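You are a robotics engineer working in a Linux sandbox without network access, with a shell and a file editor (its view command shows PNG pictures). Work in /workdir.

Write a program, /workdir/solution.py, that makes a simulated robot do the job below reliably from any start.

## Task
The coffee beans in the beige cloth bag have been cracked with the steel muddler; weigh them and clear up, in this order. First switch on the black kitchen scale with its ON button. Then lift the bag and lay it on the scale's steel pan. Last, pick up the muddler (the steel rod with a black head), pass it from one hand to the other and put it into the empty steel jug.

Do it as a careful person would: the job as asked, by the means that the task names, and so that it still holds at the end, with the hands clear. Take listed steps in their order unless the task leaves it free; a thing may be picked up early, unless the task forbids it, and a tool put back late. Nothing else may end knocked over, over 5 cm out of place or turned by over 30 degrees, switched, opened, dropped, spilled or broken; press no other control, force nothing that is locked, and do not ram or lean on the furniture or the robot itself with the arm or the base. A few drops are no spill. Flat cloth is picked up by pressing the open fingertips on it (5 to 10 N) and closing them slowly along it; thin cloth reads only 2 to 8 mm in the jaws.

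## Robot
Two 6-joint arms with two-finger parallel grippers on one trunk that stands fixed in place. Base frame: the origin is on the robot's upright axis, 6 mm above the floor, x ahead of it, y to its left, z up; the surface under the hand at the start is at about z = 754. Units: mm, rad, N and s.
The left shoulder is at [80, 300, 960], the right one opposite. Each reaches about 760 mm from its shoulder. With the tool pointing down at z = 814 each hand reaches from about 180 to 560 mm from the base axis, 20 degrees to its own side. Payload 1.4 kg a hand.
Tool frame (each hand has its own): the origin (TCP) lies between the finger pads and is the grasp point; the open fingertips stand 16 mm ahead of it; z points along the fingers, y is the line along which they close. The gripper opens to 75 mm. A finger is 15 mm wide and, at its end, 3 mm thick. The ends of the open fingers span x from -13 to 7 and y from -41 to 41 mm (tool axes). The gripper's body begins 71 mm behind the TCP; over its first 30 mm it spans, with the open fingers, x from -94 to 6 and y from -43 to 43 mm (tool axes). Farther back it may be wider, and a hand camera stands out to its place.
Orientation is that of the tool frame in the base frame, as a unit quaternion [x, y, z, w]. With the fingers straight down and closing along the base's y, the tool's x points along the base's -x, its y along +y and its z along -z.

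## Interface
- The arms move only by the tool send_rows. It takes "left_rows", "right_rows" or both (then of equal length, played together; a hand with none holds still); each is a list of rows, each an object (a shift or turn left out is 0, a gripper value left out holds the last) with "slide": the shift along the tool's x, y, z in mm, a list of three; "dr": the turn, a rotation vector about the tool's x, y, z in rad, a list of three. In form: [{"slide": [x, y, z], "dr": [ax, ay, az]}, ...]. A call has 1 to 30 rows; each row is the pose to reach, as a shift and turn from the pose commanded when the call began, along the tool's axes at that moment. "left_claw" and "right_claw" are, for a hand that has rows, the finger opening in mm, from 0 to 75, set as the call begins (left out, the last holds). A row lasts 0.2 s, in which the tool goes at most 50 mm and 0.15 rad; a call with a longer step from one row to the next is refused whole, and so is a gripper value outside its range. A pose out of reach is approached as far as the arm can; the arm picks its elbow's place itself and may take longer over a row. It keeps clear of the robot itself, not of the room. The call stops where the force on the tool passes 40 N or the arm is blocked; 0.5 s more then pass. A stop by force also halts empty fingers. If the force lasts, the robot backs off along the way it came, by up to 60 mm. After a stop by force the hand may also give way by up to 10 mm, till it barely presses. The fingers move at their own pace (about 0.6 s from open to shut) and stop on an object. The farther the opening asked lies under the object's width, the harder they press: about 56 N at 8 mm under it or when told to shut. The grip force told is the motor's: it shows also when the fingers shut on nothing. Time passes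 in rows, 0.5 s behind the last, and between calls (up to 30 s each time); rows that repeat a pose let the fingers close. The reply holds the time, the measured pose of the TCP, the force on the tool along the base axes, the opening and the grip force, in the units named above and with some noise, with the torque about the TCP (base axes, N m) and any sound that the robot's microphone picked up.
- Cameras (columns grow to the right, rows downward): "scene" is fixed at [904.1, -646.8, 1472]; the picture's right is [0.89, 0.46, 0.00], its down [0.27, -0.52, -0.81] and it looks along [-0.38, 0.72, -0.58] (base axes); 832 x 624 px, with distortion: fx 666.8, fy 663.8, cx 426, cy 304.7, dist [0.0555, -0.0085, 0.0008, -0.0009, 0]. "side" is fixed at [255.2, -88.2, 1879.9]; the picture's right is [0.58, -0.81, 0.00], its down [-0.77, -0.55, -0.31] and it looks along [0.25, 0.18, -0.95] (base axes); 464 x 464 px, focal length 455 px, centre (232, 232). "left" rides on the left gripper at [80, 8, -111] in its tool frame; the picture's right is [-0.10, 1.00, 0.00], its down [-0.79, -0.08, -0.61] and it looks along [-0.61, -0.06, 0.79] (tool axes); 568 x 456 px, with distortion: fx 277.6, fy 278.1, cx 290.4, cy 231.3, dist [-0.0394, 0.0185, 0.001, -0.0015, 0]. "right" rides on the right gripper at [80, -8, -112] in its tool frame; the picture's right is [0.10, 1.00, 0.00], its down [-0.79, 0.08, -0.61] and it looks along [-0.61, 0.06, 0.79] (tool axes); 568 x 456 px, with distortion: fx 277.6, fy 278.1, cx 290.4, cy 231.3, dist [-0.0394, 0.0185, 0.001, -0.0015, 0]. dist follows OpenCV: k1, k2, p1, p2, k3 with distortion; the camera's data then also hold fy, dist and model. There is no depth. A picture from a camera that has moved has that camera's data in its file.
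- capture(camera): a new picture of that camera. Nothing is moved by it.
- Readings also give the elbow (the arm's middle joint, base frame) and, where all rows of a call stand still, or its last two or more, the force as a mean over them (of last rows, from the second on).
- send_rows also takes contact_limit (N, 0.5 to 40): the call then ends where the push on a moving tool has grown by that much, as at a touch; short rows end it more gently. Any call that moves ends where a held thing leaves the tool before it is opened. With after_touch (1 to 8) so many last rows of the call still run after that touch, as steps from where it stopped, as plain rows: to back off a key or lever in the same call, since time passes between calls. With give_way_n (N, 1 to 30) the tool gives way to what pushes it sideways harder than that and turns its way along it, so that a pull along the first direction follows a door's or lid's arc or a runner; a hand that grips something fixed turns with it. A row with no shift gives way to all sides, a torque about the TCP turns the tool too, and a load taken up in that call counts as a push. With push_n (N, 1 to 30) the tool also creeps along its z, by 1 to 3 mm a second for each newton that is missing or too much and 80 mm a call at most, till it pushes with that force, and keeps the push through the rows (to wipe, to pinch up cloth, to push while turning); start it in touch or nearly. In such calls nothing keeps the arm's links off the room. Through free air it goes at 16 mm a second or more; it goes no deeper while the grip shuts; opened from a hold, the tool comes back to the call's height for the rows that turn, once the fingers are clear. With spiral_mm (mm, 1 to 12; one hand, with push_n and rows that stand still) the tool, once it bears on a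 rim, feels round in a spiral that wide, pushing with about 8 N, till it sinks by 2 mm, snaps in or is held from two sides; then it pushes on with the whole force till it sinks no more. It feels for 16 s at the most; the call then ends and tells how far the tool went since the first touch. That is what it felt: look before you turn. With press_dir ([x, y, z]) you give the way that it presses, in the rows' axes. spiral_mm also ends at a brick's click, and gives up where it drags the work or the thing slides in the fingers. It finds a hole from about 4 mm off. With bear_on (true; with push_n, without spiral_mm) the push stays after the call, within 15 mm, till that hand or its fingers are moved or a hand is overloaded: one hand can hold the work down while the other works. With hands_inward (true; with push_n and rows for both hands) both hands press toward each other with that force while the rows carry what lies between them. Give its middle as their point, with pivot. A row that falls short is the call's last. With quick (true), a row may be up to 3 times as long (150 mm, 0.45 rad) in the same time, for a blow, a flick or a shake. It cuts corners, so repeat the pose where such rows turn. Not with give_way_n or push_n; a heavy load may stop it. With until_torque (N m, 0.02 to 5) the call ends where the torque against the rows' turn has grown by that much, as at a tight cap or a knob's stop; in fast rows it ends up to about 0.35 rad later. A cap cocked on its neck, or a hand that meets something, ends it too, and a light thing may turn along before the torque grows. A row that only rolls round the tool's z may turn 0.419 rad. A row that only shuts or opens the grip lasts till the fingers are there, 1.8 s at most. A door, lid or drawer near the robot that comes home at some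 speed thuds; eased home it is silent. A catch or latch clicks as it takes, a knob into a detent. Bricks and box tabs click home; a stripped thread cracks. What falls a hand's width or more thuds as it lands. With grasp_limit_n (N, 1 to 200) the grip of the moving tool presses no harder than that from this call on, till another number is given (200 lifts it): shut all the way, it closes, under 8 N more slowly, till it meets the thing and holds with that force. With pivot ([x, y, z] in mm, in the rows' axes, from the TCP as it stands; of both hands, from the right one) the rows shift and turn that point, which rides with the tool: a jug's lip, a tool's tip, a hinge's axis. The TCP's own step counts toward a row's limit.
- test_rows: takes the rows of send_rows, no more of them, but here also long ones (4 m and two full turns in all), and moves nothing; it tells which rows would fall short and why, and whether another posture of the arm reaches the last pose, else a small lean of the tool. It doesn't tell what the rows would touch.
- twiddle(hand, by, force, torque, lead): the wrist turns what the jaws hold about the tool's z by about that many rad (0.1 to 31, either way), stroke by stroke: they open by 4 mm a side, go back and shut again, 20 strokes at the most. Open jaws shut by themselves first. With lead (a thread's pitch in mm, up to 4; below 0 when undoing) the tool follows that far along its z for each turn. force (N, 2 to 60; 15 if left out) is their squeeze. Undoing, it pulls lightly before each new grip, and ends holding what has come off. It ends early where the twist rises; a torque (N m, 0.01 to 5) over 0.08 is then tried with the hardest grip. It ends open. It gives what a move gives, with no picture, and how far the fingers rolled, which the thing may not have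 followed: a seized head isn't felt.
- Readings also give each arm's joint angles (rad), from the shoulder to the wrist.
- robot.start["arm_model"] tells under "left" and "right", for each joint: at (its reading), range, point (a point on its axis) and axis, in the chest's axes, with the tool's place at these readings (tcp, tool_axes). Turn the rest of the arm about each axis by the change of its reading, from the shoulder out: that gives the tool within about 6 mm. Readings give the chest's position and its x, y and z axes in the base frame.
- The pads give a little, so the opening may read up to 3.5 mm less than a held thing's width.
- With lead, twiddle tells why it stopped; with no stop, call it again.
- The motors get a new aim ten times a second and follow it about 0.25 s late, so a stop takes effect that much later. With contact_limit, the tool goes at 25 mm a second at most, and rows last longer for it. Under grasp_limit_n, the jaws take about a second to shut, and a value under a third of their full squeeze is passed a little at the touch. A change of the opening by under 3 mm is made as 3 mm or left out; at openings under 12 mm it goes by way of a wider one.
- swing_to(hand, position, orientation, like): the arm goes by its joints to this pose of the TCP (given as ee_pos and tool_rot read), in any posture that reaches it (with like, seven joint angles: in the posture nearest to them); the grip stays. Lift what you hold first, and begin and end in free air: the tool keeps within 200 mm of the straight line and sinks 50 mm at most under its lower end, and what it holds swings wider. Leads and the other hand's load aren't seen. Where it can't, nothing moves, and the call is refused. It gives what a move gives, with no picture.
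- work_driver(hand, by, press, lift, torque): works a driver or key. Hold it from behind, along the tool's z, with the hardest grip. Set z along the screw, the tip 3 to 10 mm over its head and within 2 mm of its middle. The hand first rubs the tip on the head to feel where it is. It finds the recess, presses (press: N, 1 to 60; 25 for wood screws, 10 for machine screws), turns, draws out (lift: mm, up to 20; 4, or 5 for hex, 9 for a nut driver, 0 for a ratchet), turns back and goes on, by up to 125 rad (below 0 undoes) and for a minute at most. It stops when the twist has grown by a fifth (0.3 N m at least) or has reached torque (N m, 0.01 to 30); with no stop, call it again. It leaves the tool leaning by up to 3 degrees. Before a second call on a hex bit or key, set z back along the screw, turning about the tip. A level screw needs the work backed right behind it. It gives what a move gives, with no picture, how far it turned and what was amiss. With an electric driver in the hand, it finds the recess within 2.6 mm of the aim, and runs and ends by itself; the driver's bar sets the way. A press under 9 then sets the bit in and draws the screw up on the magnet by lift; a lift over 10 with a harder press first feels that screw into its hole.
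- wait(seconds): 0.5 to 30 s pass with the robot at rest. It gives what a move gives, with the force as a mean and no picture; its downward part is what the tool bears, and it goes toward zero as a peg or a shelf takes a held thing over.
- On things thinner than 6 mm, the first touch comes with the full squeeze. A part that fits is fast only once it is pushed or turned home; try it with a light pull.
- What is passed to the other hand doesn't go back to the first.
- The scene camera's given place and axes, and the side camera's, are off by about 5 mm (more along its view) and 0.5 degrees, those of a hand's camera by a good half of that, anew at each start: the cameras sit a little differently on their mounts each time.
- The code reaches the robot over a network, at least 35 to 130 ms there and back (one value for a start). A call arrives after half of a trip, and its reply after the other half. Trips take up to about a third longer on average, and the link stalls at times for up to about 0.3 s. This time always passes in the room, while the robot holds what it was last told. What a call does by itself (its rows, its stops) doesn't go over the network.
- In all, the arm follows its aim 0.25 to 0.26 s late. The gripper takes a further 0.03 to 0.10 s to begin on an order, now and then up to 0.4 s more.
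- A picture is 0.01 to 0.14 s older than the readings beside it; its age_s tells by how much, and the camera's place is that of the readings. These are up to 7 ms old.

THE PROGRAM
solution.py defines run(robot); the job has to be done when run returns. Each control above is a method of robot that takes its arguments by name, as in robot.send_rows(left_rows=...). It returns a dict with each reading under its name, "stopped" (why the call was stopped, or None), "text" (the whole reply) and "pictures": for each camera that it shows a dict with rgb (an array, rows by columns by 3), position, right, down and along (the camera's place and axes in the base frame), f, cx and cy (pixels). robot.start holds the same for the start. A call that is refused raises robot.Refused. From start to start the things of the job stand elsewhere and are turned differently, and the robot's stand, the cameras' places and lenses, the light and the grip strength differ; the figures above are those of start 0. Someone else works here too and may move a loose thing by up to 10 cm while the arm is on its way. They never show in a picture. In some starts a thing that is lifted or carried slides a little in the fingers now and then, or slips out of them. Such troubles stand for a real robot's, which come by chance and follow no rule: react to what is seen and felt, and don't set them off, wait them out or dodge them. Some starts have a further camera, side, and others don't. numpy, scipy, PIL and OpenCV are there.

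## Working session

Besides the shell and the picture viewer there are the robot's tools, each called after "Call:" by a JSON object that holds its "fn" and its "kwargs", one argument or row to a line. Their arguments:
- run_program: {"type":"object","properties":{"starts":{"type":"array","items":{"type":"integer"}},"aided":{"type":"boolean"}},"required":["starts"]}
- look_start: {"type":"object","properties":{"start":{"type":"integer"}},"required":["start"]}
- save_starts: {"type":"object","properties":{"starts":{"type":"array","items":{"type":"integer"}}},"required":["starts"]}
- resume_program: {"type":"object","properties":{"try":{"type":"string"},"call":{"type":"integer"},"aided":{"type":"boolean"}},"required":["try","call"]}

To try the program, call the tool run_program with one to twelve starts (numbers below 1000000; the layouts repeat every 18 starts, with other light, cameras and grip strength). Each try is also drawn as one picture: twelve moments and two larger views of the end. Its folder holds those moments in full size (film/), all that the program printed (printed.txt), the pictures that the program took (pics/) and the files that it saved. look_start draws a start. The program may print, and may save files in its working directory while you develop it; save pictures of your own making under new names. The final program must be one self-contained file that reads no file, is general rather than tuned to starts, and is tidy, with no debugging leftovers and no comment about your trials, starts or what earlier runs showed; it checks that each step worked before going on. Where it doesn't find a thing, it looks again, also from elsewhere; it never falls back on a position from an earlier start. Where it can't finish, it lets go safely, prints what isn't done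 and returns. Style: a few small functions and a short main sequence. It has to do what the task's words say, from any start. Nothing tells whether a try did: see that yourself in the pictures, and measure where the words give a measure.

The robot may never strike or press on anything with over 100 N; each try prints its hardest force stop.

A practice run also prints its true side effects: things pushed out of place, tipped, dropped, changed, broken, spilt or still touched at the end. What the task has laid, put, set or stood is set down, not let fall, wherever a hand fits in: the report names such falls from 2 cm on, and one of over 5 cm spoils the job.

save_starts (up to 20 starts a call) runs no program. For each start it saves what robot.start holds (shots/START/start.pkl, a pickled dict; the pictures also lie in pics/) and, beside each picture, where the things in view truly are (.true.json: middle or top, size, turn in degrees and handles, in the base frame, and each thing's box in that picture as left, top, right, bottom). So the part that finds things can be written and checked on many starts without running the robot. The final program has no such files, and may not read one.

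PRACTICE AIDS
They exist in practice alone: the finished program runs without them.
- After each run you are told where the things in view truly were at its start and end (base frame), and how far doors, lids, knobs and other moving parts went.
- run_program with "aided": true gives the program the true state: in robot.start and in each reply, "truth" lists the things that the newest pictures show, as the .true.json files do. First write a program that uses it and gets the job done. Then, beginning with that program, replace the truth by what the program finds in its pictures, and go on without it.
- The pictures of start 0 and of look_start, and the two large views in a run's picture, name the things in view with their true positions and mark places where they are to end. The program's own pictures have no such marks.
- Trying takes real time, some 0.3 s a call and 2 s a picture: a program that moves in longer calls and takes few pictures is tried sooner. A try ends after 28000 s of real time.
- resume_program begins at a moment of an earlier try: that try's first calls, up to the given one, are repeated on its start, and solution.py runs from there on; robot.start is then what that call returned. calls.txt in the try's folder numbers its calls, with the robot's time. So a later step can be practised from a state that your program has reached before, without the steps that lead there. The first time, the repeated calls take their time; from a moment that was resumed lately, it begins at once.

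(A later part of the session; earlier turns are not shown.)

```bash
cd /workdir/dev; cat p7_steps.py; cat mk.sh devtail.py ed.py
```

```text
# ---------------------------------------------------------------- the scale

def get_bearings(rig):
    locate(rig, "scale")
    for arm in rig.arms.values():
        calibrate(arm)
        park(arm)
    for camera in rig.fixed:
        fit_scale(rig, rig.look(camera))
    for name in ("jug", "muddler", "bag"):
        locate(rig, name)


def calibrate(arm):
    """Learn how an arm's readings are off, by looking at the scale from very different postures."""
    rig, used, good = arm.rig, [], 0
    park(rig.other(arm))
    while good < 4:
        if len(used) == 9:
            raise Trouble(f"the {arm.name} camera does not make out the scale")
        (joints,), cost = viewpoints(arm, posts("scale", rig.found["scale"])[:, :3], 330)
        novelty = np.min([length(joints - before) for before in used], 0) if used else 0
        used.append(joints[np.nanargmin(cost - 2 * np.minimum(novelty, 1.5))])
        travel(arm, used[-1])
        good += fit_scale(rig, rig.look(arm.name))


def display_lit(rig, view):
    x, y = np.meshgrid(np.arange(-116, -100), np.arange(-20, 21))
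    points = place(standing(*rig.found["scale"]), np.stack([x, y, 0 * x + 18], -1))
    field, digits = np.percentile(sample(view.tone(GREY, 0.5), view.pixels(points)), [50, 97])
    note('display', digits - field)
    if np.isnan(field):
        raise Trouble("the display is out of sight")
    return digits - field > 0.2


def button_plans(arm, scale):
    button = where(scale @ shift(*ON_BUTTON) @ shift(z=PAN_HEIGHT))
    aside, dip, roll = grid(np.linspace(-0.9, 0.9, 7), np.linspace(0.9, 2.3, 15), np.linspace(-1.5, 1.5, 7))
    tools = by_fingertips(shift(*button) @ pointing(bearing(arm, button) + aside, dip, roll))
    cost = 3 * (dip - 1.45)**2 + 0.2 * aside**2 + 0.1 * roll**2
    return weigh_plans(arm, [shift(z=up) @ tools for up in (110, 30, 4, 0)], cost, ignore=["scale"],
                       balls=slice(4, None))


def switch_on(rig):
    """Press ON, a little harder each time, till the display is lit."""
    arm = min(rig.arms.values(), key=lambda arm: button_plans(arm, standing(*rig.found["scale"]))[1].min())
    arm.grip(0)
    while not display_lit(rig, locate(rig, "scale", arm)):
        if not rig.presses:
            raise Trouble("the display stays dark")
        stages = approach(arm, "scale", button_plans)
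        come_down(arm, "scale", stages, rig.presses[0])
        del rig.presses[0]
        rise(arm, stages)


# ---------------------------------------------------------------- the bag

BAG_PINCH, BAG_MIDDLE = np.array([-6, 14, 18]), np.array([-2, 26, 0])


def pinch_plans(arm, bag):
    middle = where(bag @ shift(*BAG_PINCH))
    short, aside, dip = grid(np.arange(0, 60, 3), np.linspace(-0.6, 0.6, 9), np.radians(np.arange(26, 95, 2)))
    ahead = shift(*middle) @ turn(Z, bearing(arm, middle))
    stages = [by_fingertips(ahead @ shift(-short - back, 0, up) @ pointing(aside, dip))
              for up, back in ((150, 40), (90, 15), (45, 0), (10, 0), (-5, 0))]
    cost = (short / 25)**2 + aside**2 + 4 * (dip - 1.1)**2
    return weigh_plans(arm, stages, cost, room=15, balls=slice(8, None))


def laying_plans(arm, scale):
    spin, tilt = grid(np.radians(np.arange(0, 360, 5)), np.radians(np.arange(0, 45, 3)))
    level = scale @ shift(z=PAN_HEIGHT + 1) @ turn(Z, spin) @ shift(*-BAG_MIDDLE) @ np.linalg.inv(arm.held)
    tools = level @ shift(*FINGERTIP) @ turn(Y, tilt) @ shift(*-FINGERTIP)
    return weigh_plans(arm, [shift(z=up) @ tools for up in (130, 75, 30, 0)], (tilt / 0.3)**2, room=12,
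                       ignore=["scale"])


def beyond_fingertips(arm):
    """The log colour that the hand's camera sees where a pinched cloth hangs."""
    view, (y, ahead) = arm.rig.look(arm.name), np.meshgrid(np.arange(-20, 21), np.arange(3, 12))
    note('beyond', np.nanmedian(sample(view.image, view.pixels(FINGERTIP + np.stack([ahead, y, ahead], -1), arm.mount)), (0, 1)))
    return np.nanmedian(sample(view.image, view.pixels(FINGERTIP + np.stack([ahead, y, ahead], -1), arm.mount)), (0, 1))


def pinch_bag(arm):
    rig, bag = arm.rig, arm.rig.found["bag"]
    arm.grip(75)
    stages = approach(arm, "bag", pinch_plans)
    come_down(arm, "bag", stages, 9)
    rig.sketches["bag"] = crumpled_bag(rig.cloth)
    arm.grip(0)
    note('pinch', place(np.linalg.inv(standing(*bag)) @ arm.tool(), [FINGERTIP]), arm.read('finger_gap'))
    bag[Z] = place(arm.tool(), [FINGERTIP])[0, Z] - BAG_PINCH[Z]
    arm.hold("bag", standing(*bag))
    rig.origin = place(arm.tool(), arm.load[:, :3]).mean(0)
    rise(arm, stages)
    if length(beyond_fingertips(arm) @ HUES - rig.cloth) > 0.28:
        arm.follow(*stages, pace=0.3)
        arm.release()
        arm.grip(75)
        rise(arm, stages)
        raise Trouble("the bag did not come up")


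def lay_bag(arm):
    """Lay the bag on the pan, and knead it off a fingertip where it has caught on one."""
    stages = approach(arm, "scale", laying_plans)
    held = beyond_fingertips(arm)
    come_down(arm, "scale", stages, 4)
    arm.release()
    for _ in range(3):
        arm.grip(40)
        arm.grip(72)
        rise(arm, stages[1:])
        change = beyond_fingertips(arm) - held
        if length(change @ HUES) > 0.07 or abs(change.mean()) > 0.35:
            break
        arm.follow(stages[-1], arm.leaning(stages[-1], 8), pace=0.25)
    rise(arm, stages)


def bag_on_pan(rig):
    view = locate(rig, "bag", rig.bag_arm)
    if rig.cloth is None:
        rig.cloth = cloth_hue(view, rig.found["bag"])
    note('off pan', where(np.linalg.inv(standing(*rig.found["bag"]) @ shift(*BAG_MIDDLE)) @ standing(*rig.found["scale"])))
    return length((where(standing(*rig.found["bag"]) @ shift(*BAG_MIDDLE)) - rig.found["scale"][:3])[:2]) < 40


def weigh_bag(rig):
    arm = rig.bag_arm = rig.bag_arm or min(rig.arms.values(), key=lambda arm: reach(arm, rig.found["bag"]))
    if not arm.carrying:
        if bag_on_pan(rig):
            return
        pinch_bag(arm)
    lay_bag(arm)
    if not bag_on_pan(rig):
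        raise Trouble("the bag lies off the middle of the pan")


# ---------------------------------------------------------------- the muddler

END_FOR_END = shift(MUDDLER_LENGTH) @ turn(Z, np.pi)


def picking_plans(arm, muddler):
    """Grips near one end that leave the other free, for the other hand or, once it has been passed, for the jug."""
    passed = arm is arm.rig.taker
    along, flip, dip, head_up = grid([40] if passed else np.arange(35, 81, 5), [0, np.pi],
                                     np.radians(np.arange(40, 121, 5)), [False, True])
    grips = by_fingertips(shift(along, 0, 1) @ pointing(flip, dip))
    if passed:
        jug, holds = standing(*arm.rig.found["jug"]), np.linalg.inv(grips) @ shift(z=12.5) @ END_FOR_END
        cost = np.repeat([jug_plans(arm, jug, held)[1].min() for held in holds[::2]], 2)
    else:
        x, _, z = np.moveaxis(place(grips, BODY[:, :3]), -1, 0)
        free = (np.hypot(np.maximum(175 - x, 0), z - 12) - BODY[:, 3]).min(1)
        cost = ((along - 72) / 25)**2 + (np.maximum(60 - free, 0) / 20)**2
    grips[head_up != passed] = END_FOR_END @ grips[head_up != passed]
    stages = [muddler @ shift(z=up) @ grips for up in (120, 40, 5, 0)]
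    return weigh_plans(arm, stages, cost + 2 * (dip - 1.35)**2 + 5 * head_up, room=15, ignore=["muddler", "arm"],
                       balls=slice(4, None))


def lifting_plans(arm):
    """Ways up that, where need be, first draw the load out from under the crossbar."""
    way, far = grid(np.radians(np.arange(0, 360, 30)), np.array([0, 25, 50, 75, 100]))
    stages = [shift(part * far * np.cos(way), part * far * np.sin(way), up) @ arm.tool()
              for part, up in ((1, 120), (1, 70), (1, 25), (0, 25))]
    return weigh_plans(arm, stages, far / 100, room=22, balls=slice(4, None))


def end_grip(slant):
    """The tool's frame in the muddler's, gripping the free end at a slant to the rod."""
    return shift(172) @ turn(Y, -np.pi / 2 - slant) @ shift(z=-3)


def jug_plans(arm, jug, held=None):
    held = arm.held if held is None else held
    circle = np.radians(np.arange(0, 360, 20))
    way, lean, spin = grid(circle, np.radians([8, 14, 20]), circle)
    tools = [jug @ turn(Z, way) @ shift(out * np.tan(lean), 0, up) @ turn(Y, -np.pi / 2 - lean) @ turn(X, spin)
             @ np.linalg.inv(held) for up, out in ((165, 0), (135, 0), (95, 0), (20, 48), (8, 55))]
    return weigh_plans(arm, tools, ((lean - 0.26) / 0.15)**2, ignore=["arm"], balls=slice(16))


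def grips_rod(arm):
    return 15 < arm.read("finger_gap") < 30


def pick_muddler(rig):
    """Pick it up with the hand that is worse placed for the jug, unless it has been passed over already."""
    locate(rig, "muddler")
    arm = rig.taker or min(rig.arms.values(),
                           key=lambda arm: reach(arm, rig.found["muddler"]) - reach(arm, rig.found["jug"]))
    locate(rig, "jug", rig.taker or rig.other(arm))
    locate(rig, "muddler", arm)
    arm.grip(70)
    stages = approach(arm, "muddler", picking_plans)
    come_down(arm, "muddler", stages, 1)
    arm.grip(0)
    if not grips_rod(arm):
        arm.grip(70)
        rise(arm, stages)
        raise Trouble("the muddler is not between the fingers")
    rod = standing(*rig.found["muddler"]) @ shift(z=12.5)
    near_head = length(where(rod) - where(arm.tool())) < MUDDLER_LENGTH / 2
    arm.hold("muddler", rod @ END_FOR_END if near_head == (arm is rig.taker) else rod)
    rig.origin = place(arm.tool(), arm.load[:, :3]).mean(0)
    note('pick', near_head, arm.held[:3], arm.read('finger_gap'))
    arm.follow(*cheapest(*lifting_plans(arm))[::-1], pace=0.3)
    return arm


def plan_meeting(giver, taker, backs):
    """The giver's posture for the hand-over, and the taker's grip in the muddler's frame."""
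    rig, jug = giver.rig, standing(*giver.rig.found["jug"])
    slant = min(np.radians([15, 30, 45, 60]),
                key=lambda slant: jug_plans(taker, jug, np.linalg.inv(end_grip(slant)))[1].min() + slant)
    x, y, up, heading, dip, roll = grid([300, 370, 440, 510], [-140, -70, 0, 70, 140], [130, 180, 230],
                                        np.linspace(-0.4, 1.8, 7) * taker.side, np.linspace(-0.2, 1.3, 6),
                                        np.linspace(-1.5, 1.5, 7))
    offers = shift(x, y, rig.table + up) @ pointing(heading, dip, roll)
    rods = offers @ giver.held
    cost = 2 * (1 - rods[:, Z, X]) + up / 150 + (length((where(offers) - rig.explored.mean(0)[:3])[:, :2]) / 200)**2
    (offering,), cost = weigh_plans(giver, [offers], cost, room=40, ignore=["arm"])
    index, spin = grid(np.argsort(cost)[:1500], np.radians([-130, -110, -90, -70, -50, 50, 70, 90, 110, 130]))
    grips = turn(X, spin) @ end_grip(slant)
    taking, cost = weigh_plans(taker, [rods[index] @ grips @ back for back in backs],
                               cost[index] + 3 * np.cos(spin)**2, room=35, ignore=["arm"])
    best = np.argsort(cost)[:1500]
    (given, radii), (taken, others) = giver.balls(offering[index[best]], 60), taker.balls(taking[-1, best], 60)
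    apart = length(given[:, :, None] - taken[:, None]) - radii[:, None] - others
    apart = np.delete(apart, 16 + np.arange(len(giver.load)), 1).min((1, 2))
    cost = np.nan_to_num(cost[best] + (np.maximum(20 - apart, 0) / 10)**2, nan=np.inf, posinf=np.inf)
    if not np.isfinite(cost.min()):
        raise Trouble("the hands cannot meet")
    choice = best[np.argmin(cost)]
    note('meet', slant, spin[choice], cost.min(), apart[np.argmin(cost)], where(offers[index[choice]]), rods[index[choice], 2, 0])
    return offering[index[choice]], grips[choice]


def hand_over(giver):
    rig, taker, backs = giver.rig, giver.rig.other(giver), shift(z=[-90, -45, 0])
    offering, grip = plan_meeting(giver, taker, backs)
    park(taker)
    travel(giver, offering)
    giver.settle(offering)
    taker.grip(62)
    stages = taker.solve(giver.tool() @ giver.held @ grip @ backs, slack=0.1)
    travel(taker, stages[0])
    taker.settle(stages[0])
    for camera in [taker.name, giver.name, *rig.fixed]: record('offer', 'muddler', rig.look(camera), 0, giver.tool() @ giver.held)  # dev
    taker.follow(*stages[1:], pace=0.3)
    taker.settle(stages[-1])
    taker.grip(0)
    if not grips_rod(taker):
        taker.grip(62)
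        rise(taker, stages)
        set_down(giver)
        raise Trouble("the other hand missed the muddler")
    taker.hold("muddler", giver.tool() @ giver.held)
    note('take', taker.held[:3], taker.read('finger_gap'))
    rig.taker = taker
    giver.release()
    giver.grip(60)
    back_off(giver, 60)


def back_off(arm, distance):
    """Draw the open hand back along its fingers, as far of the way as the arm can."""
    way = arm.solve(arm.tool() @ shift(z=-np.linspace(0, distance, 9)[1:]), slack=0.1)
    way = way[np.isfinite(way).all(1)]
    if len(way) < 8: note('back off short', len(way))  # dev
    arm.follow(arm.command, *way)


def stands_in_jug(arm):
    """Whether two pictures from either side agree that the muddler's end is over the jug."""
    jug, scores = arm.rig.found["jug"][:3], 1
    for aside in (-60, 60):
        view = look_at(arm, jug + [[0, aside, 200]])
        record('filled', 'jug', view, 0, jug)  # dev
        seen = likeness(view, SKETCHES["steel end"], jug, 70, 2, [0])[0][0]
        scores = np.minimum(scores, cv2.dilate(seen, np.ones((5, 5))))
    note('stands', scores.max())
    return scores.max() > 0.5


def put_away(rig):
    arm = next((arm for arm in rig.arms.values() if arm.carrying), None) or pick_muddler(rig)
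    if not rig.taker:
        hand_over(arm)
    arm = rig.taker
    stages = approach(arm, "jug", jug_plans)
    if not grips_rod(arm):
        raise Trouble(f"the {arm.release()} is no longer in the hand")
    record('over', 'muddler', rig.look(arm.name), 0, arm.tool() @ arm.held)  # dev
    come_down(arm, "jug", stages, 3)
    record('bottom', 'muddler', rig.look(arm.name), 0, arm.tool() @ arm.held)  # dev
    note('depth', where(arm.tool() @ arm.held)[Z] - rig.table)
    if where(arm.tool() @ arm.held)[Z] - rig.table > 60:
        rise(arm, stages)
        locate(rig, "jug", arm)
        raise Trouble("the muddler did not go into the jug")
    arm.follow(arm.joints(), pace=0.3)
    arm.release()
    arm.grip(65)
    back_off(arm, 80)
    rig.found["filled jug"] = rig.found["jug"]
    if not stands_in_jug(arm):
        raise Trouble("the muddler is not to be seen in the jug")


# ---------------------------------------------------------------- the job

def set_down(arm):
    """Lay what the hand carries back where it was picked up, as flat as the hand can."""
    aside, dip, roll = grid(np.linspace(-1.2, 1.2, 13), np.linspace(0.2, 2, 19), np.linspace(-1.5, 1.5, 13))
    tools = pointing(bearing(arm, arm.rig.origin) + aside, dip, roll) @ shift(*-arm.load[:, :3].mean(0))
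    droop = -place(tools, arm.load[:, :3])[..., Z].min(1)
    stages = [shift(*arm.rig.origin) @ shift(z=droop + up) @ tools for up in (120, 40, 12)]
    stages = cheapest(*weigh_plans(arm, stages, droop / 10, room=10))
    park(arm.rig.other(arm))
    travel(arm, stages[0])
    arm.follow(*stages[1:], arm.leaning(stages[-1], 2), pace=0.2)
    arm.release()
    arm.grip(60)
    rise(arm, stages)


def attempt(step, subject, tries):
    for _ in range(tries):
        try:
            step(subject)
            return True
        except Trouble as trouble:
            print(f"{step.__name__}: {trouble}")
            note('TROUBLE', str(trouble))
    return False


def run(robot):
    rig = Rig(robot)
    steps = [(get_bearings, "find the things"), (switch_on, "switch the scale on"),
             (weigh_bag, "lay the bag on the pan"), (put_away, "pass the muddler over and put it into the jug")]
    while steps and attempt(steps[0][0], rig, 5):
        del steps[0]
    for arm in rig.arms.values():
        if arm.carrying:
            attempt(set_down, arm, 2)
        attempt(park, arm, 2)
    print("Not done: " + "; ".join(text for _, text in steps) if steps else "Done.")
#!/bin/bash
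# usage: mk.sh [exp.py]  -> solution.py (development build: parts + experiment + logging)
cd /workdir/dev
cat p[0-9]_*.py "$@" devtail.py > ../solution.py
python3 -m py_compile ../solution.py


# ---- development only
import pickle as _pickle, traceback as _tb
_notes = open('notes.txt', 'w'); _records = []; _spy = []
def note(*a):
    print(len(_spy[0].log) - 1, *[np.round(x, 2).tolist() if isinstance(x, (np.ndarray, float, np.floating)) else x for x in a], file=_notes, flush=True)
def record(tag, name, view, score, pose):
    rig = view.rig
    _records.append(dict(tag=tag, name=name, cam=view.name, picture=view.picture, frame=view.frame(), mask=np.packbits(np.isnan(view.image[..., 0])), score=score, pose=np.array(pose), table=rig.table,
                         truth={k: dict(v) for k, v in _spy[0].truth.items()}, call=len(_spy[0].log) - 1, found={k: v.copy() for k, v in rig.found.items()},
                         tools={n: a.tool() for n, a in rig.arms.items()}, held={n: a.held for n, a in rig.arms.items()}, errors=rig.errors.copy()))
    if score: note(tag, name, view.name, float(score), np.array(pose))
class Spy:
    def __init__(s, robot): s.r = robot; s.start = robot.start; s.Refused = robot.Refused; s.log = [('start', {}, robot.start)]; s.truth = {}; s.see(robot.start)
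    def see(s, d):
        for t in d.get('truth', []) or []: s.truth[t['name']] = dict(t, call=len(s.log) - 1)
    def __getattr__(s, n):
        def f(**k):
            d = getattr(s.r, n)(**k); s.log.append((n, k, d)); s.see(d); return d
        return f
_run = run
def run(robot):
    spy = Spy(robot); _spy[:] = [spy]
    try: _run(spy)
    except Exception: print(_tb.format_exc()[-500:])
    finally: _pickle.dump((spy.log, _records), open('log.pkl', 'wb'))
def sub(f,*pairs):
    s=open(f).read()
    for a,b in zip(pairs[::2],pairs[1::2]):
        assert a in s,(f,a[:60]); s=s.replace(a,b)
    open(f,'w').write(s)
def fun(f,name,text):
    """replace a top-level function"""
    import re
    s=open(f).read(); m=re.search(r'^def %s\(.*?(?=\n\n\n|\n?\Z)'%name,s,re.S|re.M); assert m,name
    open(f,'w').write(s[:m.start()]+text.strip('\n')+s[m.end():] if text else s[:m.start()]+s[m.end()+3:])
```

```bash
cd /workdir/dev; ls; cat ev4.py; cat mock.py; cat ev.py
```

```text
bagev.py
bagv.py
calls.py
crops.py
devtail.py
e1.py
e2.py
e3.py
e4.py
e5.py
ed.py
ev.py
ev2.py
ev3.py
ev4.py
fric.py
g1.py
g2.py
g3.py
g4.py
g5.py
g6.py
g7.py
g8.py
geo.py
ident.py
ident2.py
ident3.py
ident4.py
ident5.py
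ident6.py
ident7.py
inhand.py
kin.py
lab.py
lay.py
mk.sh
mkdata.py
mock.py
montage.py
off.py
old
ov1.py
ov2.py
p1_kin.py
p2_rig.py
p3_fit.py
p4_find.py
p5_plan.py
p6_look.py
p7_steps.py
refit.py
rel.py
scalefit.py
sh.py
sh2.py
sheet.py
sk.py
sk2.py
stiff.py
t1.py
t2.py
t3.py
t4.py
t5.py
t6.py
tr.py
x0.py
x1.py
x2.py
x3.py
x4.py
x5.py
x6.py
x7.py
x8.py
x8a.py
xr.py
zoom.py
"""ev4.py tags sketchfile : muddler"""
import off
from off import *
from multiprocessing import Pool
cv2.setNumThreads(1); tags=sys.argv[1].split(','); SK=SKETCHES['muddler']
if len(sys.argv)>2: exec(open(sys.argv[2]).read())
D=[r for f in sorted(glob.glob('/workdir/out/data*.pkl')) for r in pickle.load(open(f,'rb')) if 'muddler' in r['P'] and r['name'] in('muddler','') and r['run'][:2]!='14']
mid=lambda p:place(standing(*p),[[105,0,0]])[0][:2]
for r in D:
    if r['tag']=='measure' and perr(r['pose'],r['P']['muddler'])[0]>60: r['tag']='false'
HARD=lambda r:int(r['run'][3:])%18 in(2,6,9,11)
D=[r for r in D if r['tag'] in tags and(r['tag']!='survey' or HARD(r))]
def parts(v,p):
    off.PARTS=[]; likeness(v,SK,p[:3],0,1.5,p[3:]); o=[x.item() for x in off.PARTS]; del off.PARTS; return o
def one(i):
    r=D[i]; v=rview(r); t=r['P']['muddler']; m,s={'fixed':([500,0],850),'survey':(r['pose'],450)}.get(r['tag'],(r['pose'][:2]+[21,-13],200))
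    b=spot(v,SK,[m[0],m[1],t[2]],s); T=[x for x in b if length(mid(x[1])-mid(t))<70]; F=[x for x in b if length(mid(x[1])-mid(t))>150]
    T=T[0] if T else(0,t); F=F[0] if F else(0,t)
    return T,F,parts(v,T[1]),parts(v,F[1])
with Pool(2) as p: R=p.map(one,range(len(D)))
q=lambda x:' '.join('%d'%(100*v) for v in x)
for tag in tags:
    I=[i for i,r in enumerate(D) if r['tag']==tag]; T=[R[i][0][0] for i in I]
    print(tag,len(I),'| true low',q(sorted(T)[:14]),'med',q([np.median(T)]),'| false high',q(sorted([R[i][1][0] for i in I])[::-1][:8]))
    if tag=='measure': print('  wrong',[(D[i]['run'],int(100*R[i][0][0]),int(perr(R[i][0][1],D[i]['P']['muddler'])[0])) for i in I if perr(R[i][0][1],D[i]['P']['muddler'])[0]>10]); P=np.array([R[i][2] for i in I if R[i][0][0]>.72]); print('  parts',q(P.mean(0)),'min',q(P.min(0)))
    if tag=='false': print('  parts of the worst',q(np.mean([R[i][3] for i in sorted(I,key=lambda i:-R[i][1][0])[:15]],0)))
    if tag in('fixed','survey'): print('  ',[(run,int(100*max(R[i][0][0] for i in I if D[i]['run']==run)),int(100*max(R[i][1][0] for i in I if D[i]['run']==run))) for run in sorted({D[i]['run'] for i in I if HARD(D[i])})])
def crop(i,x): return label(plan(rview(D[i]),standing(*x[1])@shift(105,0,14),140,60,1.),'%s%s%s %d'%(D[i]['run'][3:],D[i]['tag'][0],D[i]['cam'][:2],100*x[0]))
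L=sorted([i for i in range(len(D)) if D[i]['tag']==tags[0]],key=lambda i:R[i][0][0])[:12]; H=sorted(range(len(D)),key=lambda i:-R[i][1][0])[:12]
save(tile([crop(i,R[i][0]) for i in L]+[crop(i,R[i][1]) for i in H],12))
"""kinematic dry run of the whole program: mock.py first last [verbose] [jitter mm]"""
import off
from off import *
from multiprocessing import Pool
import copy
cv2.setNumThreads(1)
class Mock:
    class Refused(Exception): pass
    def __init__(s,d): s.start=d; s.state={k:v for k,v in d.items() if k!='pictures'}; s.rows=0; s.gap=0
    def send_rows(s,**k):
        s.state=dict(s.state)
        for n in SIDES:
            if n+'_rows' not in k: continue
            T=frame_of(s.state[n+'_ee_pos'],Rotation.from_quat(s.state[n+'_tool_rot']).as_matrix()); P=np.eye(4)
            for r in k[n+'_rows']:
                N=nudge(np.r_[r['slide'],r['dr']]); D=np.linalg.inv(P)@N; P=N; s.rows+=1
                assert length(where(D))<=50 and Rotation.from_matrix(D[:3,:3]).magnitude()<=.15,'step'
            T=T@N; s.state[n+'_ee_pos']=where(T); s.state[n+'_tool_rot']=Rotation.from_matrix(T[:3,:3]).as_quat()
            if n+'_claw' in k: s.state[n+'_finger_gap']=max(k[n+'_claw'],s.gap)
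        return dict(s.state,stopped=None)
class V:
    def __init__(s,n): s.name=n
def one(s):
    d,T=shot(s%36); P=true_poses(T); m=Mock(d); out=[]; rng=np.random.default_rng(s); costs=[]
    if JIT: 
        n=rng.choice(list(P)); a=rng.uniform(0,7); P[n][:2]+=JIT*np.array([np.cos(a),np.sin(a)]); out.append(n+' %d'%np.degrees(a))
    def note(*a):
        if a[0]=='plan': costs.append(a[1])
        if VERB or a[0] in('travel','meet','back off short'): out.append(' '.join(str(np.round(x,1)) if not isinstance(x,str) else x for x in a))
    def locate(rig,name,arm=None):
        if name=='scale': rig.errors[SLOTS['scale']]=P['scale']+[0,0,24,0]
        if name=='muddler' and len(rig.presses)<4: m.gap=22
        pose=rig.found.get(name,P[name]); arms=[arm] if arm else rig.arms.values()
        v=off.look_at(min(arms,key=lambda a:off.reach(a,pose)),off.outline(name,pose)); rig.found[name]=pose.copy(); rig.explored=np.vstack([rig.explored,off.posts(name,pose)]); return v
    off.note=note; off.record=lambda *a:None; off.locate=locate; off.fit_scale=lambda *a:True; off.Rig.look=lambda r,n:V(n); off.display_lit=lambda rig,v:len(rig.presses)<4
    off.print=lambda *a:out.append('!! '+' '.join(map(str,a)))
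    for k,v in PATCH.items(): setattr(off,k,v)
    t=time.time(); off.run(m)
    return '%2d %ds rows %d costs %s '%(s,time.time()-t,m.rows,np.round(costs,1))+('\n' if VERB else '; ').join(out)
PATCH=dict(check_in_place=lambda *a:None,cloth_hue=lambda *a:np.array([.2,.2]),beyond_fingertips=lambda a:np.array([4.4,4.2,4.]) if a.carrying else np.ones(3),stands_in_jug=lambda a:[off.look_at(a,a.rig.found['jug'][:3]+[[0,y,200]]) for y in(-60,60)])
VERB=len(sys.argv)>3 and sys.argv[3]=='1'; JIT=float(sys.argv[4]) if len(sys.argv)>4 else 0
with Pool(2) as p:
    for l in p.imap(one,range(int(sys.argv[1]),int(sys.argv[2]))): print(l,flush=True)
"""ev.py run -> when things moved (truth), with tool places"""
import sys,pickle,glob,numpy as np
for f in sorted(glob.glob('/workdir/runs/%s/log.pkl'%sys.argv[1])):
    log=pickle.load(open(f,'rb'))[0]; last={}; R=None; print(f.split('/')[-2])
    for i,(k,a,d) in enumerate(log):
        if 'left_ee_pos' in d: R=d
        if d.get('stopped'): print(' ',i,d['stopped'][:70])
        if 'sound' in d.get('text','') : print(' ',i,[l for l in d['text'].split('\n') if 'sound' in l])
        for t in d.get('truth',[]):
            if 'centre' not in t or t['name'] in('drawstring','carton cap','plastic tumbler','long steel spoon'): continue
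            c=np.array(t['centre']); p=last.get(t['name'])
            if p and np.linalg.norm(c-p[1])>5: print('  %d-%d t=%.0f %s %s->%s'%(p[0],i,R['clock'],t['name'],p[1].astype(int),c.astype(int)))
            last[t['name']]=(i,c)
```

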